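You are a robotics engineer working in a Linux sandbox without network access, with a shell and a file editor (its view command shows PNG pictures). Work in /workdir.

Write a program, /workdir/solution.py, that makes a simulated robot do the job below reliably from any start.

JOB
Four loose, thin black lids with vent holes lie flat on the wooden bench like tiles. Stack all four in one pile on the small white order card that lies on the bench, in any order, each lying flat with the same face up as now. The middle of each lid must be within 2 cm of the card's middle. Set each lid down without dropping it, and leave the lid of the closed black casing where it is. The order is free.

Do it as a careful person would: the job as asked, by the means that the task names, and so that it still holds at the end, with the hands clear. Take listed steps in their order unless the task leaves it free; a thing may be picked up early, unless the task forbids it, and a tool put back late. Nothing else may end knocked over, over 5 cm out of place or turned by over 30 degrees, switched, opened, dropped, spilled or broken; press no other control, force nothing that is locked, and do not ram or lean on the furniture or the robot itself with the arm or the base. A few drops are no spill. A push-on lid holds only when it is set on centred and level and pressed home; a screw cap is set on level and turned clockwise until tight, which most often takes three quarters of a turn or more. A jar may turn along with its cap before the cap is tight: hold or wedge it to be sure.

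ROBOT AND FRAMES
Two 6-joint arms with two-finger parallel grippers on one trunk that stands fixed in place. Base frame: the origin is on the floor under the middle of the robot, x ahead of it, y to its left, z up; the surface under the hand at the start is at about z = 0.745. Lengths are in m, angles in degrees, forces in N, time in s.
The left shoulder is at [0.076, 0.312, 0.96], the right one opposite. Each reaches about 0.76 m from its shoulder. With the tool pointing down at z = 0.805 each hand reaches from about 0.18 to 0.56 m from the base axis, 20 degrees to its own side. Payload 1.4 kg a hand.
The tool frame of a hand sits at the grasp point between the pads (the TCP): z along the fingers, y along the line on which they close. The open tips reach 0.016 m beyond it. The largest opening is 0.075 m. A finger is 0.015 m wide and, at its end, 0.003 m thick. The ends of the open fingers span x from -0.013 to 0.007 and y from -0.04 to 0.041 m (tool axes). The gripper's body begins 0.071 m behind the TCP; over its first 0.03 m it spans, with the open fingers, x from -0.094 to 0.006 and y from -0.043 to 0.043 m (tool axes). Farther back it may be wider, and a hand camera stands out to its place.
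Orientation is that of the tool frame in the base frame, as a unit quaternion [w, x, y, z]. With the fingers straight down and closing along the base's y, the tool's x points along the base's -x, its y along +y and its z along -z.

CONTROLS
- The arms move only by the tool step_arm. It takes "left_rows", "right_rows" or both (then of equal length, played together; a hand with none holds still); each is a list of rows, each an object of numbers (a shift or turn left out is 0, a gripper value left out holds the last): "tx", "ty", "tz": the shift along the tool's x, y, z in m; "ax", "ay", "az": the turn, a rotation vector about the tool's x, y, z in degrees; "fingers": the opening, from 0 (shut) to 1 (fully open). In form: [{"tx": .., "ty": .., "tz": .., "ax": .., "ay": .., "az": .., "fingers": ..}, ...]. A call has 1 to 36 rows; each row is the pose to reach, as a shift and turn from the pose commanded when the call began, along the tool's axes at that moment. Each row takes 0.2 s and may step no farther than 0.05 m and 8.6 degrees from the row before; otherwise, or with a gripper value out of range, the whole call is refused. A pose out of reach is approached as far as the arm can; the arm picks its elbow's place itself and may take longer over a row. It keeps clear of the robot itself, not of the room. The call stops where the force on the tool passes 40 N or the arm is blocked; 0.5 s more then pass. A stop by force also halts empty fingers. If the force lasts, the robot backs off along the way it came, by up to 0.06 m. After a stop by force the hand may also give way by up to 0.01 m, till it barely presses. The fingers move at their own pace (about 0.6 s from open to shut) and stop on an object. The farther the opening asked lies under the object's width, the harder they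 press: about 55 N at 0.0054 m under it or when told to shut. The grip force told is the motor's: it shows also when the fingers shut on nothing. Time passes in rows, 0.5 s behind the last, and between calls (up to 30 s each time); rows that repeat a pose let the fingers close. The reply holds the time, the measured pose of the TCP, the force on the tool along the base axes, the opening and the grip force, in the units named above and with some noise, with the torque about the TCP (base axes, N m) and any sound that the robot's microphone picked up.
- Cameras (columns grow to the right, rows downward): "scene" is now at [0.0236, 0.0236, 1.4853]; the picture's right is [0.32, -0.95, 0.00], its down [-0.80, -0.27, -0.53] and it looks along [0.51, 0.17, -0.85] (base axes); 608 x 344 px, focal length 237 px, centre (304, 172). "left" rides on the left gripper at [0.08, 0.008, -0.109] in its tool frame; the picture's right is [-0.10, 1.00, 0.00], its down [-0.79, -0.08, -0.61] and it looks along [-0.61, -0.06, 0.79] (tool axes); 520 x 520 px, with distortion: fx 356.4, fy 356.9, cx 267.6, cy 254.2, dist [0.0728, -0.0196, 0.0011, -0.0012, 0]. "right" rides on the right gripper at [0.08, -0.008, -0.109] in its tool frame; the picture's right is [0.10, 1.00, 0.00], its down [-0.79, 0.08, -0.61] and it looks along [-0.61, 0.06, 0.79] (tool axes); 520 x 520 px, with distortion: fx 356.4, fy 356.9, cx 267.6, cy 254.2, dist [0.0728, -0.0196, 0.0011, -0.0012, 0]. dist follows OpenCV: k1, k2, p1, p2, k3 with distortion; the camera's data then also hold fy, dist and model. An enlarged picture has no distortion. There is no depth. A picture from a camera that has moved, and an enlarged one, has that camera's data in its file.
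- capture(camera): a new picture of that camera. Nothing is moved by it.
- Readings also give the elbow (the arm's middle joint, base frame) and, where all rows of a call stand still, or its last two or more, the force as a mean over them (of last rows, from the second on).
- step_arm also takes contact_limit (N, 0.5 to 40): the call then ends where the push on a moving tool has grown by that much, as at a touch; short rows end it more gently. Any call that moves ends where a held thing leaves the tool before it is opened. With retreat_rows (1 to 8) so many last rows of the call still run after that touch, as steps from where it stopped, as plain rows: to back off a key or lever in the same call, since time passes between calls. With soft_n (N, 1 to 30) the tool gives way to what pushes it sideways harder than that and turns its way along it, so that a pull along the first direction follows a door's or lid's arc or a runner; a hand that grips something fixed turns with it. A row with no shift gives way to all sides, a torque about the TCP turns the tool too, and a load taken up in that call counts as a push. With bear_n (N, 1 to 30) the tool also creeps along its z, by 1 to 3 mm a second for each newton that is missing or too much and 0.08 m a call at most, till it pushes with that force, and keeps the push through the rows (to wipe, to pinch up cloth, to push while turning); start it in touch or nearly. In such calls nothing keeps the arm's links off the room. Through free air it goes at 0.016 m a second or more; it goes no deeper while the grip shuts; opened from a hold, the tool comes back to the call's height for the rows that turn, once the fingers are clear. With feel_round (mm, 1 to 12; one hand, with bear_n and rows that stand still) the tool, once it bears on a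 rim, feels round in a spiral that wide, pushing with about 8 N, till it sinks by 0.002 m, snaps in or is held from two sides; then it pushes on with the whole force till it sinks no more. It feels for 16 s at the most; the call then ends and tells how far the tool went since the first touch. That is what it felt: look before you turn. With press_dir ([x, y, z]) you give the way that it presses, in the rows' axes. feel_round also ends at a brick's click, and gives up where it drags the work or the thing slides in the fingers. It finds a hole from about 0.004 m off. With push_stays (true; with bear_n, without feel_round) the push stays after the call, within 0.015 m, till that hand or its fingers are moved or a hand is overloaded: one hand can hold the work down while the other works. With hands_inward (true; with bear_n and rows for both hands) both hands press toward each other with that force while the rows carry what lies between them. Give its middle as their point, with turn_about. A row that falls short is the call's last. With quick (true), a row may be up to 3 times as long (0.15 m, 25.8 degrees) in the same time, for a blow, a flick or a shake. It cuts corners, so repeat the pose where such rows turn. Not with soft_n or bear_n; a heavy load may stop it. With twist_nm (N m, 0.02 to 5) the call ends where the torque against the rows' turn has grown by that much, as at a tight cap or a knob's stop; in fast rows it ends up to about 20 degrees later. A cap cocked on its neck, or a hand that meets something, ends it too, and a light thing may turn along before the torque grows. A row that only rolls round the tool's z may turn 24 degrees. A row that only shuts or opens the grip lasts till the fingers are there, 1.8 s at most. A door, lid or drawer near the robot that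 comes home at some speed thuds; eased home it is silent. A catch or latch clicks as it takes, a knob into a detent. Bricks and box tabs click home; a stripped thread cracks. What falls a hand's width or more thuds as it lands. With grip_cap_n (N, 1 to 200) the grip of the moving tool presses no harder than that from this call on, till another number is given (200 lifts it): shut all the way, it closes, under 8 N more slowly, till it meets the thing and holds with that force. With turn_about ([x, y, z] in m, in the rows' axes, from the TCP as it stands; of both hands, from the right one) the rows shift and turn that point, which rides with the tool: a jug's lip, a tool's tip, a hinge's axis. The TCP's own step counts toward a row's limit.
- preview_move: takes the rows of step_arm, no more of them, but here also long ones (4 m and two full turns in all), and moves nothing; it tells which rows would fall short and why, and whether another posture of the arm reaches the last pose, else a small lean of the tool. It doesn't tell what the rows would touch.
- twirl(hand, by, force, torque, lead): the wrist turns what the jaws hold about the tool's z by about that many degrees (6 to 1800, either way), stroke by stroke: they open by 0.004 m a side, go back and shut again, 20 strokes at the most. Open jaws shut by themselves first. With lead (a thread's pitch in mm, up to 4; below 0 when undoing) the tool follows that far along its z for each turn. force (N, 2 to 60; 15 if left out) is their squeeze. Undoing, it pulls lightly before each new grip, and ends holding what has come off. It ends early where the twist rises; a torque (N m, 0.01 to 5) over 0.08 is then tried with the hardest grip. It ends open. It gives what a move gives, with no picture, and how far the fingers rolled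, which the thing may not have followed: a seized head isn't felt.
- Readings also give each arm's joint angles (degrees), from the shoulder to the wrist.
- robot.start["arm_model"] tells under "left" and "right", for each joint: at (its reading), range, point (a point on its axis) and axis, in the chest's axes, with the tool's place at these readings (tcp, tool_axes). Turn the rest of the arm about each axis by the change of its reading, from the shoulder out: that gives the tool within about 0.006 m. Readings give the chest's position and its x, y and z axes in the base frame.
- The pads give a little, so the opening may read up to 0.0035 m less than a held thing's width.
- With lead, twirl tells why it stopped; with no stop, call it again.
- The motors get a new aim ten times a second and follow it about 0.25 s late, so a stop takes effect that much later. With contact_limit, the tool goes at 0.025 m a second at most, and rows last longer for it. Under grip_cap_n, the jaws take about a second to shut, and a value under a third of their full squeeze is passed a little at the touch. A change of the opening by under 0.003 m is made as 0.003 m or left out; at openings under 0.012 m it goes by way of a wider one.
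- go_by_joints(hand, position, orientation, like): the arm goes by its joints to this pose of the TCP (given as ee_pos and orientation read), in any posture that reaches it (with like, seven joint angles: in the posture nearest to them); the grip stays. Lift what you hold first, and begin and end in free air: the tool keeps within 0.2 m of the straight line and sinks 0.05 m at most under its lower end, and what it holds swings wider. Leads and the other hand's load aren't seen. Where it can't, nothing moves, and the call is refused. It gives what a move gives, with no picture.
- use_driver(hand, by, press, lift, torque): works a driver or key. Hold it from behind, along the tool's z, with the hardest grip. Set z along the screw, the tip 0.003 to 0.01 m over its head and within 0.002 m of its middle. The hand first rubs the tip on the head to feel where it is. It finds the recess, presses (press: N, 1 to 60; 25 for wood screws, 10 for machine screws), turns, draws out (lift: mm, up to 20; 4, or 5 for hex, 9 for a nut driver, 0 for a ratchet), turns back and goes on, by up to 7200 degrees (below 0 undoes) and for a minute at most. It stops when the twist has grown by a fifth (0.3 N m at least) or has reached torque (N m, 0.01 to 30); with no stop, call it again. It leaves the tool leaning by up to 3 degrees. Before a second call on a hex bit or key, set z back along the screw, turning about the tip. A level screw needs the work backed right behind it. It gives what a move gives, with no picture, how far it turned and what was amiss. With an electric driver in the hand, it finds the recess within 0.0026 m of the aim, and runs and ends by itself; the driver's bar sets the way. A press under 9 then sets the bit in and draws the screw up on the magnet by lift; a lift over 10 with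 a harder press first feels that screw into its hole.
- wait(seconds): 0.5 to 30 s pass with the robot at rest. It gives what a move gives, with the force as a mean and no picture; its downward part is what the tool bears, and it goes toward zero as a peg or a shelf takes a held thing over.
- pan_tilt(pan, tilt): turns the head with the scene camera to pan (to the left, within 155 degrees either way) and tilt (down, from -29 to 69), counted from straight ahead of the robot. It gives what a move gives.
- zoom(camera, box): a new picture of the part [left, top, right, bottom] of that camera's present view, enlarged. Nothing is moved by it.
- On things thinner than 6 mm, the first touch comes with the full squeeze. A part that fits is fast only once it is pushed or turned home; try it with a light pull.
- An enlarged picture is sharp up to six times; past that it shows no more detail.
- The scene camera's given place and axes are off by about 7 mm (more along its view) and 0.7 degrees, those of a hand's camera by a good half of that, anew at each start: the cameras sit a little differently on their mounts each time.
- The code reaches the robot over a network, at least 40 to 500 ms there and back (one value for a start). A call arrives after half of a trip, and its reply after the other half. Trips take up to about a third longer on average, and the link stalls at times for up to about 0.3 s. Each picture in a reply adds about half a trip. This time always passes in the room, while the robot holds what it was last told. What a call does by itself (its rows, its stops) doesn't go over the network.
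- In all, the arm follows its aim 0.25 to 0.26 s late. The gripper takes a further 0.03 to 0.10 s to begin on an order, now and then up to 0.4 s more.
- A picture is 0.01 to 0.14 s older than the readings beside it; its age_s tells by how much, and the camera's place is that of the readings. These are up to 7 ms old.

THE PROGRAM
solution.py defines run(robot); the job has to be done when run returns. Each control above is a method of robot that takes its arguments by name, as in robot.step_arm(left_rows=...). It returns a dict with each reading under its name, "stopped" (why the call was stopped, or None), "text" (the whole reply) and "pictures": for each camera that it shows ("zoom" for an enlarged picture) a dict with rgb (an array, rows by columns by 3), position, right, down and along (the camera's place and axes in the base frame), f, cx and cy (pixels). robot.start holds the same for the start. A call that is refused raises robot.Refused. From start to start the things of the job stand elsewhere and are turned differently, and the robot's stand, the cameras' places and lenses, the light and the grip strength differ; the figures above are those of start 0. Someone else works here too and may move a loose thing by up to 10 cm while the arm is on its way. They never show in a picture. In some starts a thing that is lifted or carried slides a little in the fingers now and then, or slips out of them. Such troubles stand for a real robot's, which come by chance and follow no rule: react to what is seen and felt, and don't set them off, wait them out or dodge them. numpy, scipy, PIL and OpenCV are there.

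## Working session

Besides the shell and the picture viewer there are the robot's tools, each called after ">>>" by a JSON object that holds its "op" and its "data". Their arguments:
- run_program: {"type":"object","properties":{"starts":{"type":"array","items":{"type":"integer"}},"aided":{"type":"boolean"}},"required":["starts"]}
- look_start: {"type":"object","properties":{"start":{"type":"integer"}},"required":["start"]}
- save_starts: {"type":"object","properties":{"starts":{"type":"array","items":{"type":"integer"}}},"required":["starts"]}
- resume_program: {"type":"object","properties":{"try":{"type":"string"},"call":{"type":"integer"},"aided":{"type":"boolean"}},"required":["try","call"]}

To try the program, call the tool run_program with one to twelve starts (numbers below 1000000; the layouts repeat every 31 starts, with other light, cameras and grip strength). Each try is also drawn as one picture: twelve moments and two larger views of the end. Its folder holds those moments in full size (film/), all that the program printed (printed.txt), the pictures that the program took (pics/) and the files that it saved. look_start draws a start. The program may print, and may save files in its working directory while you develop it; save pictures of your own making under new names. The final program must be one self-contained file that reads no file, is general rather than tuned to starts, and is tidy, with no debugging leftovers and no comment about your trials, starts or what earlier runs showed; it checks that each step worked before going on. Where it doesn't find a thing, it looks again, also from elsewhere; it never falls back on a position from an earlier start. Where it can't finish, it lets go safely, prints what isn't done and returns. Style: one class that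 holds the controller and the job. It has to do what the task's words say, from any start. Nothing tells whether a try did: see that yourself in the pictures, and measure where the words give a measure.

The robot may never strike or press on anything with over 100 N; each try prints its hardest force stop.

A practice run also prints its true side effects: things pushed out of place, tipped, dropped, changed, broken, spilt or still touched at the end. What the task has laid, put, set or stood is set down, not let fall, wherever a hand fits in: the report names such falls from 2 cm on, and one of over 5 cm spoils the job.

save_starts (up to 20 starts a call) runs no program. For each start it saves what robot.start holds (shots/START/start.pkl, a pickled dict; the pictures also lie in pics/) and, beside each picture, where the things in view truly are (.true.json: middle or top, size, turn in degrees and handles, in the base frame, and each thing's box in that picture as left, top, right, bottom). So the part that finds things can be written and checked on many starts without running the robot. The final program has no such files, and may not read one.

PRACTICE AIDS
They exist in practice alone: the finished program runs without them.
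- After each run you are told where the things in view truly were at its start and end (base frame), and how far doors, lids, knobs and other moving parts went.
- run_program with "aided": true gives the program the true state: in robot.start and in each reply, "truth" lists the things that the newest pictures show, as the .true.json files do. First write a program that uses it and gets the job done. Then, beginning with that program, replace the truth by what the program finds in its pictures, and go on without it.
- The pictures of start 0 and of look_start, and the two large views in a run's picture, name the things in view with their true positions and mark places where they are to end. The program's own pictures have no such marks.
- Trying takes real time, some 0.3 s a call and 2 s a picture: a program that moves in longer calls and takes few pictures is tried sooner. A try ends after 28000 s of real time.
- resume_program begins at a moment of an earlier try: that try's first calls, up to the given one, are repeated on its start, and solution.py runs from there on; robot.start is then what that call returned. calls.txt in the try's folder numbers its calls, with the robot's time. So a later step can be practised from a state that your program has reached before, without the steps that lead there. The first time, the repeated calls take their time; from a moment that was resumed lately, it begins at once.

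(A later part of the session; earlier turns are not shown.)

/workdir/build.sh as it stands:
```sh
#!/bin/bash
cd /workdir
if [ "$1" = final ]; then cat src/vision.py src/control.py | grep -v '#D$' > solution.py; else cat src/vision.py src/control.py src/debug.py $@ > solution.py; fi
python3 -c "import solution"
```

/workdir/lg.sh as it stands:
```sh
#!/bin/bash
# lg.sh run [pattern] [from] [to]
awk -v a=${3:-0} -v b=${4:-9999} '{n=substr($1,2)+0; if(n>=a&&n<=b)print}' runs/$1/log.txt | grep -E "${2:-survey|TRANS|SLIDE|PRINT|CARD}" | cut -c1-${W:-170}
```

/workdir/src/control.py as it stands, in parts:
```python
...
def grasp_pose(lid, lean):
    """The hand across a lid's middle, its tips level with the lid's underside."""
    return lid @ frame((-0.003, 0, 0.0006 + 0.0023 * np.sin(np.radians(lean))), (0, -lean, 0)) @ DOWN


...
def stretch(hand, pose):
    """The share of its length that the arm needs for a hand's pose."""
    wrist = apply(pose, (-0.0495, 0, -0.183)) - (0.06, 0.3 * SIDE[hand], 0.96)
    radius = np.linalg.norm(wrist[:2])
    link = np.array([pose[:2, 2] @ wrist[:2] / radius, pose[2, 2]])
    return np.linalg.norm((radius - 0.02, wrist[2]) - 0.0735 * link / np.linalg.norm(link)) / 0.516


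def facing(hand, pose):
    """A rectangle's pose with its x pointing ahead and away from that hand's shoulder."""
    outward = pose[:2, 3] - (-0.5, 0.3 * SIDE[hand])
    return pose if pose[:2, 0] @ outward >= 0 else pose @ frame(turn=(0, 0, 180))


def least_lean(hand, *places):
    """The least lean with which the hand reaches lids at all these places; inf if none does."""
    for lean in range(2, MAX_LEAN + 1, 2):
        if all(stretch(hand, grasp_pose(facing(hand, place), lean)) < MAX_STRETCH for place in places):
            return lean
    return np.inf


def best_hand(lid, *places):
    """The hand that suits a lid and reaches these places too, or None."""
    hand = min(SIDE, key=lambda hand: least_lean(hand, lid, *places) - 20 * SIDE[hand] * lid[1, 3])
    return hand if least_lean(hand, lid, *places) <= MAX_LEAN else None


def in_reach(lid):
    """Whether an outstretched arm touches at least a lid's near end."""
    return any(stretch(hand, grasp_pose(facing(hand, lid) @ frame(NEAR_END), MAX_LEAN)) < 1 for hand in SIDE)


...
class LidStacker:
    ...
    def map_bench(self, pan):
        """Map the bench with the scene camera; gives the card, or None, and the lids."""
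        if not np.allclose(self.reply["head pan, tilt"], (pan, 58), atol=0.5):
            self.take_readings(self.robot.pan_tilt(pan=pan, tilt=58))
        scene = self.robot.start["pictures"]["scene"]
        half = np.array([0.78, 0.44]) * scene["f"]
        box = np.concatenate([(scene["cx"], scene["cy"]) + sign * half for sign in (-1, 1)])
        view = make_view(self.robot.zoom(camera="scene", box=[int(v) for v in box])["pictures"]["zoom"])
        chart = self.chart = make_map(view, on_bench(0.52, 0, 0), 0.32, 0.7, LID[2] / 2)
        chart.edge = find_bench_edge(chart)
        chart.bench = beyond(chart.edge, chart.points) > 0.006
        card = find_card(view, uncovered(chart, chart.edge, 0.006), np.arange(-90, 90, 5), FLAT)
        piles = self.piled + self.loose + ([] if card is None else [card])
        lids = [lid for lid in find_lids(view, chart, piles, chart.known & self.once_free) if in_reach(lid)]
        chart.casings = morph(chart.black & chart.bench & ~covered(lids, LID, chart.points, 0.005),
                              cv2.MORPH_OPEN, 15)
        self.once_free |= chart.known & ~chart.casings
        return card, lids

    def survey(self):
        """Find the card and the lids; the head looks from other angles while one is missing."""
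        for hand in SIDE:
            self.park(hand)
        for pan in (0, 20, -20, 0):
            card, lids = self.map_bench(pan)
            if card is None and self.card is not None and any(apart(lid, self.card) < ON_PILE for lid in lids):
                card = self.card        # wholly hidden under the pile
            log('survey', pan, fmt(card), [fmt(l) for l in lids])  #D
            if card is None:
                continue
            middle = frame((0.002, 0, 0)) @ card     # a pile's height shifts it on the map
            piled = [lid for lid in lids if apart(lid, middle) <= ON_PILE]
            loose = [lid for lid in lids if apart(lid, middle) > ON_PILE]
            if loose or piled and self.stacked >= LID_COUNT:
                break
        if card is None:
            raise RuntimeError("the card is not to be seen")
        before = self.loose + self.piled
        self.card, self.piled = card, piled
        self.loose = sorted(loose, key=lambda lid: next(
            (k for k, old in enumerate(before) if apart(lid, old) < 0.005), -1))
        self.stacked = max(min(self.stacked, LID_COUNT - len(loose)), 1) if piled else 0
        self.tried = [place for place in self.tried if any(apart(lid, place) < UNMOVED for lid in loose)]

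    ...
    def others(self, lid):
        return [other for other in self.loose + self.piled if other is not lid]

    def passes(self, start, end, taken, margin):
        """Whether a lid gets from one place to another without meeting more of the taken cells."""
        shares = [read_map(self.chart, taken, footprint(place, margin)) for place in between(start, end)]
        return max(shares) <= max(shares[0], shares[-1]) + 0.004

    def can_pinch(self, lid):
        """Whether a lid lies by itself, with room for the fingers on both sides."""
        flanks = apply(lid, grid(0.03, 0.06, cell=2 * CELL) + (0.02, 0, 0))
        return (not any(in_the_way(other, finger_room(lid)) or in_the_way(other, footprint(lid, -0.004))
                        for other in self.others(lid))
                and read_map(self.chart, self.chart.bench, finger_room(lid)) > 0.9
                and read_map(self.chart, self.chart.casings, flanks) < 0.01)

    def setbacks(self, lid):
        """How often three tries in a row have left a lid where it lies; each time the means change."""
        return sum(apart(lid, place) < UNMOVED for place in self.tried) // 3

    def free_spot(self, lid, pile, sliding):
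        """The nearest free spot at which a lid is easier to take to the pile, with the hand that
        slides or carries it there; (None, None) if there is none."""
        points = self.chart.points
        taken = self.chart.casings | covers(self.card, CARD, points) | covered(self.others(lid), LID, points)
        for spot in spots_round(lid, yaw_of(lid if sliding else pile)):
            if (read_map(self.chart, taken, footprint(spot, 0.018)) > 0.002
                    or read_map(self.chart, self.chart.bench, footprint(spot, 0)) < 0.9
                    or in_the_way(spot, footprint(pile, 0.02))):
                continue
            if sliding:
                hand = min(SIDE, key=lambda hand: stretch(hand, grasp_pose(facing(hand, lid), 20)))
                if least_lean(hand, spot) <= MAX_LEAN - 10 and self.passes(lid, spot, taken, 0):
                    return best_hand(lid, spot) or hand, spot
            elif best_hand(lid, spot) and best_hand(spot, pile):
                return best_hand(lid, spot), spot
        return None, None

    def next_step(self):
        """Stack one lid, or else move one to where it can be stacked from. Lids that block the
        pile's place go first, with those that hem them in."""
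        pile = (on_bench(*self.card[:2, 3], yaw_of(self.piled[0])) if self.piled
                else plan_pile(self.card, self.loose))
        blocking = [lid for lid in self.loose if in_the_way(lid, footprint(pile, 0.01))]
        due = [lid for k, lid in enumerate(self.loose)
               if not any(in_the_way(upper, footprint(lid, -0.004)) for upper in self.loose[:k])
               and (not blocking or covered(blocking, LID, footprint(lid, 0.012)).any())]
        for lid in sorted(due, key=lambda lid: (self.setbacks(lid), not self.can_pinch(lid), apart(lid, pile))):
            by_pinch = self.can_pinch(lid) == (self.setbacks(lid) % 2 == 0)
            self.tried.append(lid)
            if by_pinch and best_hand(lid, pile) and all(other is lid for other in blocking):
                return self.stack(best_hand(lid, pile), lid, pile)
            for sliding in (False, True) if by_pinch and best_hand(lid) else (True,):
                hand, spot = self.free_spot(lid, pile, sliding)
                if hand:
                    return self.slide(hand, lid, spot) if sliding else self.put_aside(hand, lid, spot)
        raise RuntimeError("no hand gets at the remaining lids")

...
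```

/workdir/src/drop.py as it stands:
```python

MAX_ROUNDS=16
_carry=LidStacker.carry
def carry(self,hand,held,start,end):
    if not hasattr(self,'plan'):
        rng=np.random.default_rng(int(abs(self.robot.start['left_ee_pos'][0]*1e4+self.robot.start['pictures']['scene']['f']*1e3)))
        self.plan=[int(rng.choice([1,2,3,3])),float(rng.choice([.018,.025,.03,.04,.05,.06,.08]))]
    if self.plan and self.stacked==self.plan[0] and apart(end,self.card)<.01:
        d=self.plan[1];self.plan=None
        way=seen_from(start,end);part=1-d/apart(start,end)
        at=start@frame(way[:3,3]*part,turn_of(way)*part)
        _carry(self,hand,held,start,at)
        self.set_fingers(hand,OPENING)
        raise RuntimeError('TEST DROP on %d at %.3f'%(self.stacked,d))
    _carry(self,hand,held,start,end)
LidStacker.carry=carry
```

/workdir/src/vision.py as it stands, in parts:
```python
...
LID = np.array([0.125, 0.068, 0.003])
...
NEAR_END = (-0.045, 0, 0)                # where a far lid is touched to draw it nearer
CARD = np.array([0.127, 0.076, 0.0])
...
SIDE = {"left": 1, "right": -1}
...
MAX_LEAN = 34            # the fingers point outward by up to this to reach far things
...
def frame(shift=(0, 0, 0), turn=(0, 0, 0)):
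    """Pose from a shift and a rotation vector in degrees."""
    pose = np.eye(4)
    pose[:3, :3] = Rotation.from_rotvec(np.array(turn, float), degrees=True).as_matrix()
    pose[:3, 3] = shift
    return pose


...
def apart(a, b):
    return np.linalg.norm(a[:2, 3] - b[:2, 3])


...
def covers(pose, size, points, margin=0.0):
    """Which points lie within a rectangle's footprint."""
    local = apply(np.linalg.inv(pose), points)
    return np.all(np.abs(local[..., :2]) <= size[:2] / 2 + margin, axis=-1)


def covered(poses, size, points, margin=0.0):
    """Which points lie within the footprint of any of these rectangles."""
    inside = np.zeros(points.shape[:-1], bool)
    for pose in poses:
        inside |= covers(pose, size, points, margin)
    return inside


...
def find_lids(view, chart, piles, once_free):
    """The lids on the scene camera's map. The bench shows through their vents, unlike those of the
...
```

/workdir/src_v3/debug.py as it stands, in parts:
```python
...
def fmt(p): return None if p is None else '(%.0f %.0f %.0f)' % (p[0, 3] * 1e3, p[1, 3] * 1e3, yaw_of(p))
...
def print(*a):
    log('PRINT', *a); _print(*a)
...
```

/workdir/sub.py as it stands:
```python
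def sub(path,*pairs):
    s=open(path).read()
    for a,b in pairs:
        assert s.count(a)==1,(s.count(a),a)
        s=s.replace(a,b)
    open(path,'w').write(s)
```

```bash
cd /workdir && for s in 81 79 80 75; do echo == $s; ./lg.sh 014_start$s 'survey|TRANS|SLIDE|PRINT' | sed -n '/TEST DROP/,$p' | tr -d "'"; done; sed -i 's/rng.choice(\[1,2,3,3\])/rng.choice([2,3,3])/; s/\[.018,.025,.03,.04,.05,.06,.08\]/[.014,.018,.022,.026,.03,.035,.04]/' src/drop.py; bash build.sh src/drop.py
```

```text
== 81
[139] PRINT Trouble: TEST DROP on 3 at 0.060.
[143] survey 0 (373 129 -74) [(353 92 -75), (386 73 17), (374 130 18)]
[143] SLIDE left (353 92 -75) (352 -63 -75)
[168] survey 0 (373 129 -74) [(395 -73 22), (380 133 10)]
[170] TRANSFER left (395 -73 22) (373 129 10)
[199] survey 0 (373 129 -74) [(382 127 10)]
[201] survey 20 (370 125 -74) [(379 123 10)]
[203] survey -20 (378 133 -75) [(388 132 10)]
[205] survey 0 (373 129 -74) [(382 128 10)]
[205] PRINT Not done: only 3 of the four lids are known to be stacked on the card.
== 79
[109] PRINT Trouble: TEST DROP on 2 at 0.050.
[113] survey 0 (369 63 -33) [(354 -294 -1), (369 64 3), (396 109 4)]
[113] SLIDE left (396 109 4) (449 170 4)
[133] survey 0 (367 62 -37) [(354 -293 -1), (366 72 -4), (445 168 -2), (364 59 -7)]
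[135] TRANSFER left (445 168 -2) (367 62 -4)
[168] survey 0 (367 62 -37) [(354 -294 -1), (374 58 -7), (375 73 -3)]
[170] TRANSFER right (354 -294 -1) (367 62 -7)
[204] survey 0 (367 62 -37) [(373 59 -6), (374 73 -3)]
[204] PRINT All four lids are stacked on the card.
== 80
[77] PRINT Trouble: TEST DROP on 1 at 0.018.
[81] survey 0 (490 22 -44) [(538 228 1), (503 -274 -0), (490 19 -0), (500 5 -1)]
[81] SLIDE right (500 5 -1) (436 -103 -1)
[105] survey 0 (490 21 -44) [(538 228 1), (503 -274 -0), (433 -98 -7), (491 20 -0)]
[107] TRANSFER right (433 -98 -7) (490 21 -0)
[145] survey 0 (490 21 -44) [(503 -274 -0), (538 228 1), (490 21 -0)]
[147] TRANSFER left (538 228 1) (490 21 -0)
[184] survey 0 (490 20 -44) [(503 -274 -0), (498 22 3)]
[186] TRANSFER right (503 -274 -0) (490 20 3)
[229] survey 0 (490 20 -44) [(500 22 4)]
[229] PRINT All four lids are stacked on the card.
== 75
[162] PRINT Trouble: TEST DROP on 3 at 0.060.
[166] survey 0 (448 14 -87) [(465 80 -0), (451 14 -0)]
[166] SLIDE left (465 80 -0) (497 136 -0)
[187] survey 0 (448 14 -87) [(466 82 0), (451 15 -0)]
[187] SLIDE left (466 82 0) (466 132 0)
[205] survey 0 (450 15 -89) [(462 129 0), (451 15 -0)]
[207] TRANSFER left (462 129 0) (450 15 -0)
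[247] survey 0 (451 15 -89) [(451 15 -0)]
[247] PRINT All four lids are stacked on the card.
```

>>> {"op": "run_program", "data": {"starts": [93,94,95,96,97,98,100,101]}}

```text
start 93: the program ran to its end; ended at 300 s after 211 calls; force stops 0; side effects: none; picture: runs/015_start93/film.png
truly, at the start (base frame, m): vented lid middle [0.53, 0.279, 0.747], turned -89.0 degrees; job card middle [0.442, 0.065, 0.745], turned -19.0 degrees; vented lid middle [0.497, 0.189, 0.747], turned -89.0 degrees; vented lid middle [0.369, -0.07, 0.747], turned -89.0 degrees; vented lid middle [0.389, -0.243, 0.747], turned -89.0 degrees
truly, at the end (base frame, m): vented lid middle [0.441, 0.063, 0.754], turned -62.0 degrees; job card middle [0.442, 0.065, 0.745], turned -19.0 degrees; vented lid middle [0.444, 0.064, 0.747], turned -62.0 degrees; vented lid middle [0.445, 0.062, 0.75], turned -62.0 degrees; vented lid middle [0.441, 0.066, 0.757], turned -61.0 degrees; parts scale tare button middle [0.566, 0.654, 0.764], slid to -0.0 (shut 0.0, open 0.002)
truly, parts that move: parts scale tare button slides from 0 (shut) to 2 (open) mm: -0 at the start, -0 to -0 on the way, -0 at the end; top tool cabinet drawer slides from 0 (shut) to 335 (open) mm: 0 at the start, 0 to 0 on the way, 0 at the end; press power switch turns from -12 (shut) to 12 (open) degrees: -12 at the start, -12 to -12 on the way, -12 at the end
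Trouble: TEST DROP on 2 at 0.035.
All four lids are stacked on the card.

start 94: the program ran to its end; ended at 312 s after 215 calls; force stops 0; side effects: none; picture: runs/015_start94/film.png
truly, at the start (base frame, m): vented lid middle [0.444, 0.189, 0.747], turned -90.0 degrees; job card middle [0.443, 0.003, 0.745], turned 0.0 degrees; vented lid middle [0.425, 0.082, 0.747], turned -90.0 degrees; vented lid middle [0.38, -0.113, 0.747], turned -90.0 degrees; vented lid middle [0.374, -0.215, 0.747], turned -90.0 degrees; rough large casing middle [0.663, -0.339, 0.785], turned 93.0 degrees; small casing middle [0.654, 0.132, 0.768], turned -86.0 degrees; small casing middle [0.663, 0.032, 0.768], turned -99.0 degrees; prepared casing middle [0.655, 0.287, 0.768], turned 3.0 degrees
truly, at the end (base frame, m): vented lid middle [0.442, 0.0, 0.754], turned -126.0 degrees; job card middle [0.443, 0.003, 0.745], turned 0.0 degrees; vented lid middle [0.443, 0.0, 0.747], turned -126.0 degrees; vented lid middle [0.442, 0.003, 0.75], turned -126.0 degrees; vented lid middle [0.443, 0.004, 0.757], turned -127.0 degrees; parts scale tare button middle [0.561, 0.622, 0.764], slid to -0.0 (shut 0.0, open 0.002)
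truly, parts that move: parts scale tare button slides from 0 (shut) to 2 (open) mm: -0 at the start, -0 to -0 on the way, -0 at the end; top tool cabinet drawer slides from 0 (shut) to 335 (open) mm: 0 at the start, 0 to 0 on the way, 0 at the end; press power switch turns from -12 (shut) to 12 (open) degrees: -12 at the start, -12 to -12 on the way, -12 at the end
Trouble: TEST DROP on 2 at 0.018.
All four lids are stacked on the card.

start 95: the program ran to its end; ended at 271 s after 211 calls; force stops 0; side effects: none; picture: runs/015_start95/film.png
truly, at the start (base frame, m): vented lid middle [0.388, 0.278, 0.747], turned -89.0 degrees; job card middle [0.449, -0.005, 0.745], turned -98.0 degrees; vented lid middle [0.422, 0.097, 0.747], turned -89.0 degrees; vented lid middle [0.36, -0.223, 0.747], turned -89.0 degrees; vented lid middle [0.369, -0.314, 0.747], turned -89.0 degrees; rough large casing middle [0.677, -0.328, 0.785], turned 94.0 degrees; sanding block middle [0.649, -0.508, 0.76], turned -4.0 degrees; small casing middle [0.656, 0.142, 0.768], turned -85.0 degrees; small casing middle [0.668, 0.042, 0.768], turned -98.0 degrees; prepared casing middle [0.653, 0.297, 0.768], turned 4.0 degrees
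truly, at the end (base frame, m): vented lid middle [0.448, -0.01, 0.754], turned -91.0 degrees; job card middle [0.449, -0.005, 0.745], turned -98.0 degrees; vented lid middle [0.447, -0.004, 0.747], turned -91.0 degrees; vented lid middle [0.448, -0.006, 0.75], turned -91.0 degrees; vented lid middle [0.449, -0.005, 0.757], turned -92.0 degrees; parts scale tare button middle [0.55, 0.63, 0.764], slid to -0.0 (shut 0.0, open 0.002)
truly, parts that move: parts scale tare button slides from 0 (shut) to 2 (open) mm: -0 at the start, -0 to -0 on the way, -0 at the end; top tool cabinet drawer slides from 0 (shut) to 335 (open) mm: 0 at the start, 0 to 0 on the way, 0 at the end; press power switch turns from -12 (shut) to 12 (open) degrees: -12 at the start, -12 to -12 on the way, -12 at the end; first brass insert of the right prepared casing slides from 0 (shut) to 5 (open) mm: 0 at the start, 0 to 0 on the way, 0 at the end; second tool cabinet drawer slides from 0 (shut) to 335 (open) mm: 0 at the start, 0 to 0 on the way, 0 at the end
Trouble: TEST DROP on 3 at 0.018.
All four lids are stacked on the card.

start 96: the program ran to its end; ended at 271 s after 205 calls; force stops 0; side effects: none; picture: runs/015_start96/film.png
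truly, at the start (base frame, m): vented lid middle [0.641, 0.207, 0.747], turned -97.0 degrees; job card middle [0.444, 0.002, 0.745], turned 45.0 degrees; vented lid middle [0.545, 0.145, 0.747], turned -97.0 degrees; vented lid middle [0.464, -0.21, 0.747], turned -97.0 degrees; vented lid middle [0.418, -0.334, 0.747], turned -97.0 degrees; parts scale tare button middle [0.716, 0.568, 0.764], slid to -0.0 (shut 0.0, open 0.002); rough large casing middle [0.709, -0.398, 0.785], turned 86.0 degrees; small casing middle [0.751, -0.03, 0.768], turned -106.0 degrees
truly, at the end (base frame, m): vented lid middle [0.447, 0.0, 0.754], turned -131.0 degrees; job card middle [0.444, 0.002, 0.745], turned 45.0 degrees; vented lid middle [0.446, -0.001, 0.747], turned -127.0 degrees; vented lid middle [0.447, 0.01, 0.75], turned -130.0 degrees; vented lid middle [0.442, 0.002, 0.757], turned -131.0 degrees
truly, parts that move: parts scale tare button slides from 0 (shut) to 2 (open) mm: -0 at the start, -0 to -0 on the way, -0 at the end; top tool cabinet drawer slides from 0 (shut) to 335 (open) mm: 0 at the start, 0 to 0 on the way, 0 at the end; press power switch turns from -12 (shut) to 12 (open) degrees: -12 at the start, -12 to -12 on the way, -12 at the end
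Trouble: TEST DROP on 2 at 0.040.
All four lids are stacked on the card.

start 97: the program ran to its end; ended at 491 s after 349 calls; force stops 0; side effects: none; picture: runs/015_start97/film.png
truly, at the start (base frame, m): vented lid middle [0.528, 0.18, 0.747], turned -96.0 degrees; job card middle [0.497, -0.063, 0.745], turned 147.0 degrees; vented lid middle [0.557, 0.039, 0.747], turned -96.0 degrees; vented lid middle [0.392, -0.229, 0.747], turned -96.0 degrees; vented lid middle [0.385, -0.328, 0.747], turned -96.0 degrees; rough large casing middle [0.671, -0.412, 0.785], turned 87.0 degrees; small casing middle [0.707, -0.043, 0.768], turned -105.0 degrees
truly, at the end (base frame, m): vented lid middle [0.503, -0.063, 0.75], turned -91.0 degrees; job card middle [0.496, -0.064, 0.745], turned 146.0 degrees; vented lid middle [0.496, -0.064, 0.747], turned -93.0 degrees; vented lid middle [0.497, -0.063, 0.757], turned -91.0 degrees; vented lid middle [0.494, -0.068, 0.754], turned -90.0 degrees
truly, parts that move: parts scale tare button slides from 0 (shut) to 2 (open) mm: -0 at the start, -0 to -0 on the way, -0 at the end; top tool cabinet drawer slides from 0 (shut) to 335 (open) mm: 0 at the start, 0 to 0 on the way, 0 at the end; press power switch turns from -12 (shut) to 12 (open) degrees: -12 at the start, -12 to -12 on the way, -12 at the end
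Trouble: TEST DROP on 3 at 0.014.
All four lids are stacked on the card.

start 98: the program ran to its end; ended at 290 s after 211 calls; force stops 0; side effects: none; picture: runs/015_start98/film.png
truly, at the start (base frame, m): vented lid middle [0.51, 0.271, 0.747], turned -85.0 degrees; job card middle [0.442, 0.028, 0.745], turned 125.0 degrees; vented lid middle [0.412, 0.154, 0.747], turned -85.0 degrees; vented lid middle [0.454, -0.193, 0.747], turned -85.0 degrees; vented lid middle [0.531, -0.365, 0.747], turned -85.0 degrees; small casing middle [0.722, 0.175, 0.768], turned -81.0 degrees
truly, at the end (base frame, m): vented lid middle [0.442, 0.023, 0.754], turned -89.0 degrees; job card middle [0.442, 0.028, 0.745], turned 126.0 degrees; vented lid middle [0.441, 0.028, 0.747], turned -90.0 degrees; vented lid middle [0.441, 0.028, 0.75], turned -90.0 degrees; vented lid middle [0.446, 0.026, 0.757], turned -90.0 degrees
truly, parts that move: top tool cabinet drawer slides from 0 (shut) to 335 (open) mm: 0 at the start, 0 to 0 on the way, 0 at the end; parts scale tare button slides from 0 (shut) to 2 (open) mm: -0 at the start, -0 to -0 on the way, -0 at the end; press power switch turns from -12 (shut) to 12 (open) degrees: -12 at the start, -12 to -12 on the way, -12 at the end
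Trouble: TEST DROP on 3 at 0.022.
Trouble: no hand gets at the remaining lids.
Trouble: no hand gets at the remaining lids.
Trouble: no hand gets at the remaining lids.
Trouble: a lid is not where the hand camera saw it.
All four lids are stacked on the card.

start 100: the program ran to its end; ended at 603 s after 360 calls; force stops 0; side effects: none; picture: runs/015_start100/film.png
truly, at the start (base frame, m): vented lid middle [0.515, 0.289, 0.747], turned -90.0 degrees; job card middle [0.416, 0.03, 0.745], turned 158.0 degrees; vented lid middle [0.526, 0.176, 0.747], turned -90.0 degrees; vented lid middle [0.427, -0.179, 0.747], turned -90.0 degrees; vented lid middle [0.411, -0.282, 0.747], turned -90.0 degrees; small casing middle [0.705, 0.156, 0.768], turned -86.0 degrees; small casing middle [0.715, 0.056, 0.768], turned -99.0 degrees; rough large casing middle [0.716, -0.315, 0.785], turned 93.0 degrees; prepared casing middle [0.705, 0.311, 0.768], turned 3.0 degrees
truly, at the end (base frame, m): vented lid middle [0.417, 0.027, 0.757], turned -82.0 degrees; job card middle [0.416, 0.03, 0.745], turned 158.0 degrees; vented lid middle [0.416, 0.03, 0.747], turned -84.0 degrees; vented lid middle [0.416, 0.03, 0.754], turned -83.0 degrees; vented lid middle [0.414, 0.029, 0.75], turned -83.0 degrees
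truly, parts that move: top tool cabinet drawer slides from 0 (shut) to 335 (open) mm: 0 at the start, 0 to 0 on the way, 0 at the end; parts scale tare button slides from 0 (shut) to 2 (open) mm: -0 at the start, -0 to -0 on the way, -0 at the end; press power switch turns from -12 (shut) to 12 (open) degrees: -12 at the start, -12 to -12 on the way, -12 at the end; second tool cabinet drawer slides from 0 (shut) to 335 (open) mm: 0 at the start, 0 to 0 on the way, 0 at the end
Trouble: TEST DROP on 2 at 0.035.
All four lids are stacked on the card.

start 101: the program ran to its end; ended at 292 s after 222 calls; force stops 0; side effects: none; picture: runs/015_start101/film.png
truly, at the start (base frame, m): vented lid middle [0.413, 0.224, 0.747], turned -91.0 degrees; job card middle [0.467, -0.006, 0.745], turned -102.0 degrees; vented lid middle [0.389, 0.155, 0.747], turned -91.0 degrees; vented lid middle [0.388, -0.195, 0.747], turned -91.0 degrees; vented lid middle [0.376, -0.414, 0.747], turned -91.0 degrees; parts scale tare button middle [0.609, 0.615, 0.764], slid to -0.0 (shut 0.0, open 0.002); rough large casing middle [0.695, -0.347, 0.785], turned 92.0 degrees; prepared casing middle [0.696, 0.428, 0.768], turned -3.0 degrees; small casing middle [0.702, 0.023, 0.768], turned -100.0 degrees; top tool cabinet drawer middle [0.508, 0.488, 0.525], slid to 0.0 (shut 0.0, open 0.335); parts scale middle [0.696, 0.669, 0.754], turned -91.0 degrees; prepared casing middle [0.698, 0.278, 0.768], turned 2.0 degrees
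truly, at the end (base frame, m): vented lid middle [0.467, -0.008, 0.757], turned -89.0 degrees; job card middle [0.467, -0.006, 0.745], turned -102.0 degrees; vented lid middle [0.466, -0.006, 0.754], turned -89.0 degrees; vented lid middle [0.466, -0.004, 0.75], turned -89.0 degrees
truly, parts that move: parts scale tare button slides from 0 (shut) to 2 (open) mm: -0 at the start, -0 to -0 on the way, -0 at the end; top tool cabinet drawer slides from 0 (shut) to 335 (open) mm: 0 at the start, 0 to 0 on the way, 0 at the end; press power switch turns from -12 (shut) to 12 (open) degrees: -12 at the start, -12 to -12 on the way, -12 at the end
Trouble: TEST DROP on 3 at 0.030.
All four lids are stacked on the card.
```

```bash
cd /workdir && for s in 97 98 100; do echo == $s; ./lg.sh 015_start$s 'survey|TRANS|SLIDE|PRINT' | sed -n '/TEST DROP/,$p' | tr -d "'"; done
```

```text
== 97
[150] PRINT Trouble: TEST DROP on 3 at 0.014.
[154] survey 0 (494 -73 -35) [(495 -69 -3), (502 -89 -4)]
[154] SLIDE right (502 -89 -4) (440 -180 -4)
[175] survey 0 (492 -74 -35) [(430 -181 -6), (494 -74 -5), (505 -63 -6)]
[175] SLIDE right (505 -63 -6) (489 46 -6)
[203] survey 0 (492 -74 -35) [(430 -181 -6), (487 34 -12), (502 -60 -4), (494 -73 -4)]
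[203] SLIDE right (502 -60 -4) (613 -188 -4)
[231] survey 0 (493 -74 -35) [(611 -180 3), (430 -181 -6), (487 34 -12), (494 -73 -4)]
[233] TRANSFER right (487 34 -12) (493 -74 -4)
[270] survey 0 (493 -74 -35) [(611 -180 3), (430 -181 -6), (494 -72 -4)]
[272] TRANSFER right (430 -181 -6) (493 -74 -4)
[312] survey 0 (492 -74 -35) [(611 -180 3), (504 -74 -3)]
[314] TRANSFER right (611 -180 3) (492 -74 -3)
[349] survey 0 (493 -74 -35) [(494 -75 -6)]
[349] PRINT All four lids are stacked on the card.
== 98
[143] PRINT Trouble: TEST DROP on 3 at 0.022.
[147] survey 0 (448 32 -55) [(460 8 1), (447 31 0)]
[147] PRINT Trouble: no hand gets at the remaining lids.
[148] survey 0 (448 32 -54) [(460 9 1), (447 31 1)]
[148] PRINT Trouble: no hand gets at the remaining lids.
[149] survey 0 (448 32 -54) [(460 9 1), (447 31 1)]
[149] PRINT Trouble: no hand gets at the remaining lids.
[150] survey 0 (448 32 -54) [(460 9 1), (447 31 1)]
[152] TRANSFER left (460 9 1) (448 32 1)
[168] PRINT Trouble: a lid is not where the hand camera saw it.
[177] survey 0 (448 32 -54) [(460 9 1), (446 31 1)]
[179] TRANSFER left (460 9 1) (448 32 1)
[211] survey 0 (448 31 -55) [(458 27 1)]
[211] PRINT All four lids are stacked on the card.
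== 100
[108] PRINT Trouble: TEST DROP on 2 at 0.035.
[112] survey 0 (419 27 -22) [(415 -289 -0), (422 27 9), (434 67 7)]
[112] SLIDE left (434 67 7) (482 130 7)
[132] survey 0 (419 28 -22) [(474 126 5), (415 -289 -0), (423 25 6), (422 42 4)]
[132] TRANSFER left (474 126 5) (490 138 6)
[162] survey 0 (419 28 -22) [(415 -289 -0), (491 137 6), (423 25 7), (422 42 4)]
[162] SLIDE left (422 42 4) (456 224 4)
[192] survey 0 (419 28 -22) [(420 -16 -21), (415 -289 -0), (451 226 -4), (522 285 -4)]
[194] TRANSFER right (420 -16 -21) (419 28 6)
[230] survey 0 (419 28 -22) [(421 29 6), (415 -289 -0), (451 226 -4), (522 285 -4)]
[232] TRANSFER right (415 -289 -0) (419 28 6)
[267] survey 0 (419 28 -22) [(420 28 7), (451 226 -4), (522 285 -4)]
[267] SLIDE left (451 226 -4) (425 203 -4)
[286] survey 0 (419 28 -22) [(424 202 -5), (420 28 7), (522 285 -4)]
[288] TRANSFER left (424 202 -5) (419 28 7)
[324] survey 0 (419 28 -23) [(522 285 -4), (420 28 7)]
[326] TRANSFER left (522 285 -4) (419 28 7)
[360] survey 0 (419 28 -22) [(428 27 8)]
[360] PRINT All four lids are stacked on the card.
```

```bash
cd /workdir && python3 - <<'E'
from sub import sub
sub('src/control.py',
('''        taken = self.chart.casings | covers(self.card, CARD, points) | covered(self.others(lid), LID, points)
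''','''        things = [self.chart.casings, covers(self.card, CARD, points)]
        things += [covers(other, LID, points) for other in self.others(lid)]
        taken = np.any(things, axis=0)
'''),
('''                hand = min(SIDE, key=lambda hand: stretch(hand, grasp_pose(facing(hand, lid), 20)))
                if least_lean(hand, spot) <= MAX_LEAN - 10 and self.passes(lid, spot, taken, 0):
                    return best_hand(lid, spot) or hand, spot
''','''                hand = best_hand(lid, spot) or min(SIDE, key=lambda hand: stretch_to_touch(hand, lid))
                if (least_lean(hand, spot) <= MAX_LEAN - 10
                        and all(self.passes(lid, spot, thing, 0) for thing in things)):
                    return hand, spot
'''),
('''def in_reach(lid):
    """Whether an outstretched arm touches at least a lid's near end."""
    return any(stretch(hand, grasp_pose(facing(hand, lid) @ frame(NEAR_END), MAX_LEAN)) < 1 for hand in SIDE)
''','''def stretch_to_touch(hand, lid):
    """The share of its length that the arm needs to touch a lid's near end."""
    return stretch(hand, grasp_pose(facing(hand, lid) @ frame(NEAR_END), MAX_LEAN))
'''),
('''        lids = [lid for lid in find_lids(view, chart, piles, chart.known & self.once_free) if in_reach(lid)]
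''','''        lids = [lid for lid in find_lids(view, chart, piles, chart.known & self.once_free)
                if any(stretch_to_touch(hand, lid) < 1 for hand in SIDE)]
'''),
("return max(shares) <= max(shares[0], shares[-1]) + 0.004","return max(shares) <= max(shares[0], shares[-1]) + 0.006"),
("middle = frame((0.002, 0, 0)) @ card     # a pile's height","middle = frame((0.001 * self.stacked, 0, 0)) @ card     # a pile's height"),
('''        for lid in sorted(due, key=lambda lid: (self.setbacks(lid), not self.can_pinch(lid), apart(lid, pile))):
''','''        for lid in sorted(due, key=lambda lid: (self.setbacks(lid), all(other is not lid for other in blocking),
                                                not self.can_pinch(lid), apart(lid, pile))):
'''),
)
E
OMP_NUM_THREADS=1 timeout 570 python3 t14.py 0 700 | cut -c1-160
cat > src/moved.py <<'E'

MAX_ROUNDS=12
_stack=LidStacker.stack
_spot=LidStacker.spot_card
def stack(self,hand,lid,pile):
    if not hasattr(self,'plan'):
        rng=np.random.default_rng(int(abs(self.robot.start['left_ee_pos'][0]*1e4+self.robot.start['pictures']['scene']['f']*1e3)))
        a=rng.uniform(0,6.3);d=rng.choice([.02,.03,.045,.06,.1])
        self.plan=[int(rng.choice([0,0,1,2])),str(rng.choice(['lid','card','late','late'])),frame((d*np.cos(a)*(1 if np.cos(a)<0 else .5),d*np.sin(a),0))]
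    self.late=None
    if self.plan and self.stacked==self.plan[0]:
        _,kind,S=self.plan;self.plan=None
        print('TEST',kind,self.stacked,fmt(S))
        if kind=='lid':
            new=S@lid;self.loose=[new if l is lid else l for l in self.loose];lid=new
            if not np.isfinite(least_lean(hand,lid,pile)): return
        elif kind=='card':
            self.card=S@self.card;self.piled=[S@l for l in self.piled];pile=S@pile
            if not np.isfinite(least_lean(hand,lid,pile)): return
        else: self.late=S
    _stack(self,hand,lid,pile)
def spot_card(self,*a):
    c=_spot(self,*a)
    return self.late@c if c is not None and self.late is not None else c
LidStacker.stack=stack;LidStacker.spot_card=spot_card
E
bash build.sh src/moved.py
```

```text
Counter({'ok': 695, 'skip': 4, 'FAIL': 1}) Counter({4: 469, 5: 203, 6: 21, 0: 5, 7: 2})
509 FAIL  (522 81 -62)['(478 241 -2)', '(617 179 -2)', '(424 -89 -2)', '(492 -383 -2)'] left ['(478 241 -2)', '(617 179 -2)', '(424 -89 -2)', '(492 -383 -2)']
```

>>> {"op": "run_program", "data": {"starts": [102,103,104,105,106,107,108,109,110,111]}}

```text
start 102: the program ran to its end; ended at 315 s after 202 calls; force stops 0; side effects: none; picture: runs/016_start102/film.png
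truly, at the start (base frame, m): vented lid middle [0.572, 0.247, 0.747], turned -90.0 degrees; job card middle [0.447, 0.014, 0.745], turned -18.0 degrees; vented lid middle [0.427, 0.132, 0.747], turned -90.0 degrees; vented lid middle [0.437, -0.171, 0.747], turned -90.0 degrees; vented lid middle [0.498, -0.353, 0.747], turned -90.0 degrees; rough large casing middle [0.751, -0.308, 0.785], turned 93.0 degrees
truly, at the end (base frame, m): vented lid middle [0.445, 0.014, 0.754], turned -136.0 degrees; job card middle [0.447, 0.014, 0.745], turned -18.0 degrees; vented lid middle [0.447, 0.013, 0.747], turned -135.0 degrees; vented lid middle [0.444, 0.015, 0.75], turned -136.0 degrees; vented lid middle [0.443, 0.015, 0.757], turned -136.0 degrees
truly, parts that move: top tool cabinet drawer slides from 0 (shut) to 335 (open) mm: 0 at the start, 0 to 0 on the way, 0 at the end; parts scale tare button slides from 0 (shut) to 2 (open) mm: -0 at the start, -0 to -0 on the way, -0 at the end; press power switch turns from -12 (shut) to 12 (open) degrees: -12 at the start, -12 to -12 on the way, -12 at the end
TEST late 0 (-8 -19 0)
Trouble: the card is not where the scene camera saw it.
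All four lids are stacked on the card.

start 103: the program ran to its end; ended at 303 s after 185 calls; force stops 0; side effects: none; picture: runs/016_start103/film.png
truly, at the start (base frame, m): vented lid middle [0.582, 0.211, 0.747], turned -91.0 degrees; job card middle [0.435, 0.022, 0.745], turned 170.0 degrees; vented lid middle [0.511, 0.109, 0.747], turned -91.0 degrees; vented lid middle [0.431, -0.187, 0.747], turned -91.0 degrees; vented lid middle [0.456, -0.35, 0.747], turned -91.0 degrees; prepared casing middle [0.723, 0.449, 0.768], turned -3.0 degrees; rough large casing middle [0.728, -0.327, 0.785], turned 92.0 degrees; top tool cabinet drawer middle [0.535, 0.507, 0.525], slid to 0.0 (shut 0.0, open 0.335)
truly, at the end (base frame, m): vented lid middle [0.435, 0.019, 0.754], turned -135.0 degrees; job card middle [0.435, 0.022, 0.745], turned 170.0 degrees; vented lid middle [0.438, 0.02, 0.747], turned -135.0 degrees; vented lid middle [0.433, 0.024, 0.75], turned -135.0 degrees; vented lid middle [0.434, 0.025, 0.757], turned -135.0 degrees
truly, parts that move: top tool cabinet drawer slides from 0 (shut) to 335 (open) mm: 0 at the start, 0 to 0 on the way, 0 at the end; parts scale tare button slides from 0 (shut) to 2 (open) mm: -0 at the start, -0 to -0 on the way, -0 at the end; press power switch turns from -12 (shut) to 12 (open) degrees: -12 at the start, -12 to -12 on the way, -12 at the end
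TEST late 1 (-29 8 0)
Trouble: the card is not where the scene camera saw it.
All four lids are stacked on the card.

start 104: the program ran to its end; ended at 265 s after 218 calls; force stops 0; side effects: none; picture: runs/016_start104/film.png
truly, at the start (base frame, m): vented lid middle [0.461, 0.234, 0.747], turned -94.0 degrees; job card middle [0.354, 0.026, 0.745], turned 81.0 degrees; vented lid middle [0.48, 0.092, 0.747], turned -94.0 degrees; vented lid middle [0.393, -0.16, 0.747], turned -94.0 degrees; vented lid middle [0.352, -0.308, 0.747], turned -94.0 degrees; rough large casing middle [0.66, -0.341, 0.785], turned 89.0 degrees; small casing middle [0.684, 0.029, 0.768], turned -103.0 degrees
truly, at the end (base frame, m): vented lid middle [0.353, 0.026, 0.754], turned -90.0 degrees; job card middle [0.354, 0.027, 0.745], turned 80.0 degrees; vented lid middle [0.357, 0.024, 0.747], turned -90.0 degrees; vented lid middle [0.353, 0.026, 0.75], turned -90.0 degrees; vented lid middle [0.355, 0.027, 0.757], turned -90.0 degrees
truly, parts that move: parts scale tare button slides from 0 (shut) to 2 (open) mm: -0 at the start, -0 to -0 on the way, -0 at the end; top tool cabinet drawer slides from 0 (shut) to 335 (open) mm: 0 at the start, 0 to 0 on the way, 0 at the end; press power switch turns from -12 (shut) to 12 (open) degrees: -12 at the start, -12 to -12 on the way, -12 at the end
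TEST card 1 (-58 -15 0)
Trouble: the card is not where the scene camera saw it.
All four lids are stacked on the card.

start 105: the program ran to its end; ended at 250 s after 176 calls; force stops 0; side effects: none; picture: runs/016_start105/film.png
truly, at the start (base frame, m): vented lid middle [0.532, 0.323, 0.747], turned -90.0 degrees; job card middle [0.411, 0.022, 0.745], turned -5.0 degrees; vented lid middle [0.547, 0.106, 0.747], turned -90.0 degrees; vented lid middle [0.403, -0.166, 0.747], turned -90.0 degrees; vented lid middle [0.501, -0.411, 0.747], turned -90.0 degrees; prepared casing middle [0.703, 0.414, 0.768], turned -2.0 degrees; parts scale middle [0.699, 0.654, 0.754], turned -90.0 degrees
truly, at the end (base frame, m): vented lid middle [0.405, 0.019, 0.754], turned -129.0 degrees; job card middle [0.411, 0.022, 0.745], turned -5.0 degrees; vented lid middle [0.415, 0.019, 0.747], turned -130.0 degrees; vented lid middle [0.408, 0.021, 0.75], turned -130.0 degrees; vented lid middle [0.409, 0.025, 0.757], turned -129.0 degrees
truly, parts that move: parts scale tare button slides from 0 (shut) to 2 (open) mm: -0 at the start, -0 to -0 on the way, -0 at the end; top tool cabinet drawer slides from 0 (shut) to 335 (open) mm: 0 at the start, 0 to 0 on the way, 0 at the end; press power switch turns from -12 (shut) to 12 (open) degrees: -12 at the start, -12 to -12 on the way, -12 at the end; second tool cabinet drawer slides from 0 (shut) to 335 (open) mm: 0 at the start, 0 to 0 on the way, 0 at the end
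TEST lid 0 (-5 -45 0)
Trouble: a lid is not where the scene camera saw it.
All four lids are stacked on the card.

start 106: the program ran to its end; ended at 289 s after 206 calls; force stops 0; side effects: none; picture: runs/016_start106/film.png
truly, at the start (base frame, m): vented lid middle [0.525, 0.255, 0.747], turned -91.0 degrees; job card middle [0.458, 0.016, 0.745], turned -89.0 degrees; vented lid middle [0.515, 0.181, 0.747], turned -91.0 degrees; vented lid middle [0.425, -0.198, 0.747], turned -91.0 degrees; vented lid middle [0.386, -0.386, 0.747], turned -91.0 degrees
truly, at the end (base frame, m): vented lid middle [0.458, 0.019, 0.757], turned -91.0 degrees; job card middle [0.458, 0.016, 0.745], turned -89.0 degrees; vented lid middle [0.457, 0.02, 0.754], turned -91.0 degrees; vented lid middle [0.457, 0.017, 0.747], turned -89.0 degrees; vented lid middle [0.457, 0.016, 0.75], turned -89.0 degrees
truly, parts that move: top tool cabinet drawer slides from 0 (shut) to 335 (open) mm: 0 at the start, 0 to 0 on the way, 0 at the end; parts scale tare button slides from 0 (shut) to 2 (open) mm: -0 at the start, -0 to -0 on the way, -0 at the end; press power switch turns from -12 (shut) to 12 (open) degrees: -12 at the start, -12 to -12 on the way, -12 at the end
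TEST late 1 (-19 6 0)
Trouble: the card is not where the scene camera saw it.
All four lids are stacked on the card.

start 107: the program ran to its end; ended at 552 s after 513 calls; force stops 0; side effects: none; picture: runs/016_start107/film.png
truly, at the start (base frame, m): vented lid middle [0.497, 0.176, 0.747], turned -96.0 degrees; job card middle [0.463, -0.068, 0.745], turned -125.0 degrees; vented lid middle [0.483, 0.049, 0.747], turned -96.0 degrees; vented lid middle [0.394, -0.187, 0.747], turned -96.0 degrees; vented lid middle [0.385, -0.42, 0.747], turned -96.0 degrees; small casing middle [0.707, 0.077, 0.768], turned -92.0 degrees; small casing middle [0.707, -0.024, 0.768], turned -105.0 degrees; rough large casing middle [0.673, -0.392, 0.785], turned 87.0 degrees
truly, at the end (base frame, m): vented lid middle [0.503, 0.175, 0.747], turned -98.0 degrees; job card middle [0.463, -0.068, 0.745], turned -125.0 degrees; vented lid middle [0.492, 0.058, 0.747], turned -104.0 degrees; vented lid middle [0.463, -0.062, 0.747], turned -103.0 degrees; vented lid middle [0.462, -0.066, 0.75], turned -103.0 degrees
truly, parts that move: parts scale tare button slides from 0 (shut) to 2 (open) mm: -0 at the start, -0 to -0 on the way, -0 at the end; top tool cabinet drawer slides from 0 (shut) to 335 (open) mm: 0 at the start, 0 to 0 on the way, 0 at the end; press power switch turns from -12 (shut) to 12 (open) degrees: -12 at the start, -12 to -12 on the way, -12 at the end
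TEST late 0 (-9 -59 0)
Trouble: the card is not where the scene camera saw it.
Trouble: a fingertip has not come down beside the lid.
Trouble: a fingertip has not come down beside the lid.
Trouble: a fingertip has not come down beside the lid.
Trouble: the fingers missed a lid.
Trouble: the fingers missed a lid.
Trouble: a fingertip has not come down beside the lid.
Not done: only 2 of the four lids are known to be stacked on the card.

start 108: the program ran to its end; ended at 262 s after 194 calls; force stops 0; side effects: none; picture: runs/016_start108/film.png
truly, at the start (base frame, m): vented lid middle [0.549, 0.26, 0.747], turned -96.0 degrees; job card middle [0.45, -0.05, 0.745], turned 126.0 degrees; vented lid middle [0.507, 0.065, 0.747], turned -96.0 degrees; vented lid middle [0.46, -0.197, 0.747], turned -96.0 degrees; vented lid middle [0.331, -0.447, 0.747], turned -96.0 degrees; parts scale tare button middle [0.629, 0.569, 0.764], slid to -0.0 (shut 0.0, open 0.002); prepared casing middle [0.701, 0.376, 0.768], turned -8.0 degrees; rough large casing middle [0.642, -0.397, 0.785], turned 87.0 degrees; small casing middle [0.676, -0.028, 0.768], turned -105.0 degrees; first brass insert of the left prepared casing middle [0.728, 0.413, 0.76], slid to 0.0 (shut 0.0, open 0.005); parts scale middle [0.72, 0.616, 0.754], turned -96.0 degrees; top tool cabinet drawer middle [0.519, 0.45, 0.525], slid to 0.0 (shut 0.0, open 0.335); prepared casing middle [0.691, 0.227, 0.768], turned -3.0 degrees
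truly, at the end (base frame, m): vented lid middle [0.451, -0.054, 0.754], turned -91.0 degrees; job card middle [0.45, -0.05, 0.745], turned 126.0 degrees; vented lid middle [0.449, -0.052, 0.747], turned -90.0 degrees; vented lid middle [0.449, -0.047, 0.75], turned -90.0 degrees; vented lid middle [0.448, -0.049, 0.757], turned -91.0 degrees
truly, parts that move: parts scale tare button slides from 0 (shut) to 2 (open) mm: -0 at the start, -0 to -0 on the way, -0 at the end; first brass insert of the left prepared casing slides from 0 (shut) to 5 (open) mm: 0 at the start, 0 to 0 on the way, 0 at the end; top tool cabinet drawer slides from 0 (shut) to 335 (open) mm: 0 at the start, 0 to 0 on the way, 0 at the end; press power switch turns from -12 (shut) to 12 (open) degrees: -12 at the start, -12 to -12 on the way, -12 at the end; second tool cabinet drawer slides from 0 (shut) to 335 (open) mm: 0 at the start, 0 to 0 on the way, 0 at the end
TEST late 2 (12 17 0)
Trouble: the card is not where the scene camera saw it.
All four lids are stacked on the card.

start 109: the program ran to its end; ended at 322 s after 195 calls; force stops 0; side effects: none; picture: runs/016_start109/film.png
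truly, at the start (base frame, m): vented lid middle [0.58, 0.319, 0.747], turned -85.0 degrees; job card middle [0.516, 0.08, 0.745], turned 5.0 degrees; vented lid middle [0.483, 0.166, 0.747], turned -85.0 degrees; vented lid middle [0.476, -0.141, 0.747], turned -85.0 degrees; vented lid middle [0.481, -0.277, 0.747], turned -85.0 degrees; prepared casing middle [0.681, 0.532, 0.768], turned 3.0 degrees; top tool cabinet drawer middle [0.488, 0.57, 0.525], slid to 0.0 (shut 0.0, open 0.335); parts scale middle [0.655, 0.77, 0.754], turned -85.0 degrees; prepared casing middle [0.7, 0.383, 0.768], turned 8.0 degrees
truly, at the end (base frame, m): vented lid middle [0.514, 0.08, 0.754], turned -48.0 degrees; job card middle [0.516, 0.08, 0.745], turned 5.0 degrees; vented lid middle [0.516, 0.078, 0.747], turned -48.0 degrees; vented lid middle [0.517, 0.081, 0.75], turned -48.0 degrees; vented lid middle [0.519, 0.082, 0.757], turned -47.0 degrees
truly, parts that move: top tool cabinet drawer slides from 0 (shut) to 335 (open) mm: 0 at the start, 0 to 0 on the way, 0 at the end; press power switch turns from -12 (shut) to 12 (open) degrees: -12 at the start, -12 to -12 on the way, -12 at the end; parts scale tare button slides from 0 (shut) to 2 (open) mm: -0 at the start, -0 to -0 on the way, -0 at the end; press carriage slides from 0 (shut) to 105 (open) mm: -0 at the start, -0 to -0 on the way, -0 at the end
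TEST late 2 (27 26 0)
Trouble: the card is not where the scene camera saw it.
All four lids are stacked on the card.

start 110: the program ran to its end; ended at 239 s after 164 calls; force stops 1, the hardest at 40 N; side effects: none; picture: runs/016_start110/film.png
truly, at the start (base frame, m): vented lid middle [0.492, 0.291, 0.747], turned -91.0 degrees; job card middle [0.367, 0.07, 0.745], turned 147.0 degrees; vented lid middle [0.368, 0.18, 0.747], turned -91.0 degrees; vented lid middle [0.457, -0.139, 0.747], turned -91.0 degrees; vented lid middle [0.353, -0.287, 0.747], turned -91.0 degrees; rough large casing middle [0.665, -0.311, 0.785], turned 92.0 degrees; small casing middle [0.669, 0.06, 0.768], turned -100.0 degrees; prepared casing middle [0.661, 0.465, 0.768], turned -3.0 degrees; parts scale middle [0.659, 0.705, 0.754], turned -91.0 degrees; small casing middle [0.661, 0.16, 0.768], turned -87.0 degrees; top tool cabinet drawer middle [0.473, 0.523, 0.525], slid to 0.0 (shut 0.0, open 0.335); prepared casing middle [0.663, 0.315, 0.768], turned 2.0 degrees
truly, at the end (base frame, m): vented lid middle [0.369, 0.068, 0.754], turned -87.0 degrees; job card middle [0.367, 0.07, 0.745], turned 147.0 degrees; vented lid middle [0.367, 0.069, 0.747], turned -86.0 degrees; vented lid middle [0.365, 0.072, 0.75], turned -86.0 degrees; vented lid middle [0.364, 0.069, 0.757], turned -87.0 degrees; parts scale tare button middle [0.572, 0.651, 0.764], slid to -0.0 (shut 0.0, open 0.002)
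truly, parts that move: top tool cabinet drawer slides from 0 (shut) to 335 (open) mm: 0 at the start, 0 to 0 on the way, 0 at the end; parts scale tare button slides from 0 (shut) to 2 (open) mm: -0 at the start, -0 to -0 on the way, -0 at the end; press power switch turns from -12 (shut) to 12 (open) degrees: -12 at the start, -12 to -12 on the way, -12 at the end; second tool cabinet drawer slides from 0 (shut) to 335 (open) mm: 0 at the start, 0 to 0 on the way, 0 at the end
TEST card 0 (-15 14 0)
Trouble: the left hand stopped: stopped in row 1 (left hand): the force on the tool passed its limit at 40 N (the readings are from after the stop); the commanded pose is now the measured one.
All four lids are stacked on the card.

start 111: the program ran to its end; ended at 243 s after 177 calls; force stops 0; side effects: none; picture: runs/016_start111/film.png
truly, at the start (base frame, m): vented lid middle [0.515, 0.223, 0.747], turned -90.0 degrees; job card middle [0.466, 0.019, 0.745], turned 135.0 degrees; vented lid middle [0.462, 0.145, 0.747], turned -90.0 degrees; vented lid middle [0.494, -0.165, 0.747], turned -90.0 degrees; vented lid middle [0.474, -0.27, 0.747], turned -90.0 degrees; rough large casing middle [0.722, -0.327, 0.785], turned 93.0 degrees; prepared casing middle [0.71, 0.449, 0.768], turned -2.0 degrees
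truly, at the end (base frame, m): vented lid middle [0.464, 0.019, 0.754], turned -88.0 degrees; job card middle [0.466, 0.019, 0.745], turned 135.0 degrees; vented lid middle [0.466, 0.016, 0.747], turned -89.0 degrees; vented lid middle [0.467, 0.019, 0.75], turned -88.0 degrees; vented lid middle [0.466, 0.018, 0.757], turned -87.0 degrees
truly, parts that move: parts scale tare button slides from 0 (shut) to 2 (open) mm: -0 at the start, -0 to -0 on the way, -0 at the end; top tool cabinet drawer slides from 0 (shut) to 335 (open) mm: 0 at the start, 0 to 0 on the way, 0 at the end; press power switch turns from -12 (shut) to 12 (open) degrees: -12 at the start, -12 to -12 on the way, -12 at the end
TEST card 1 (-21 -98 0)
Trouble: the card is not where the scene camera saw it.
All four lids are stacked on the card.
```

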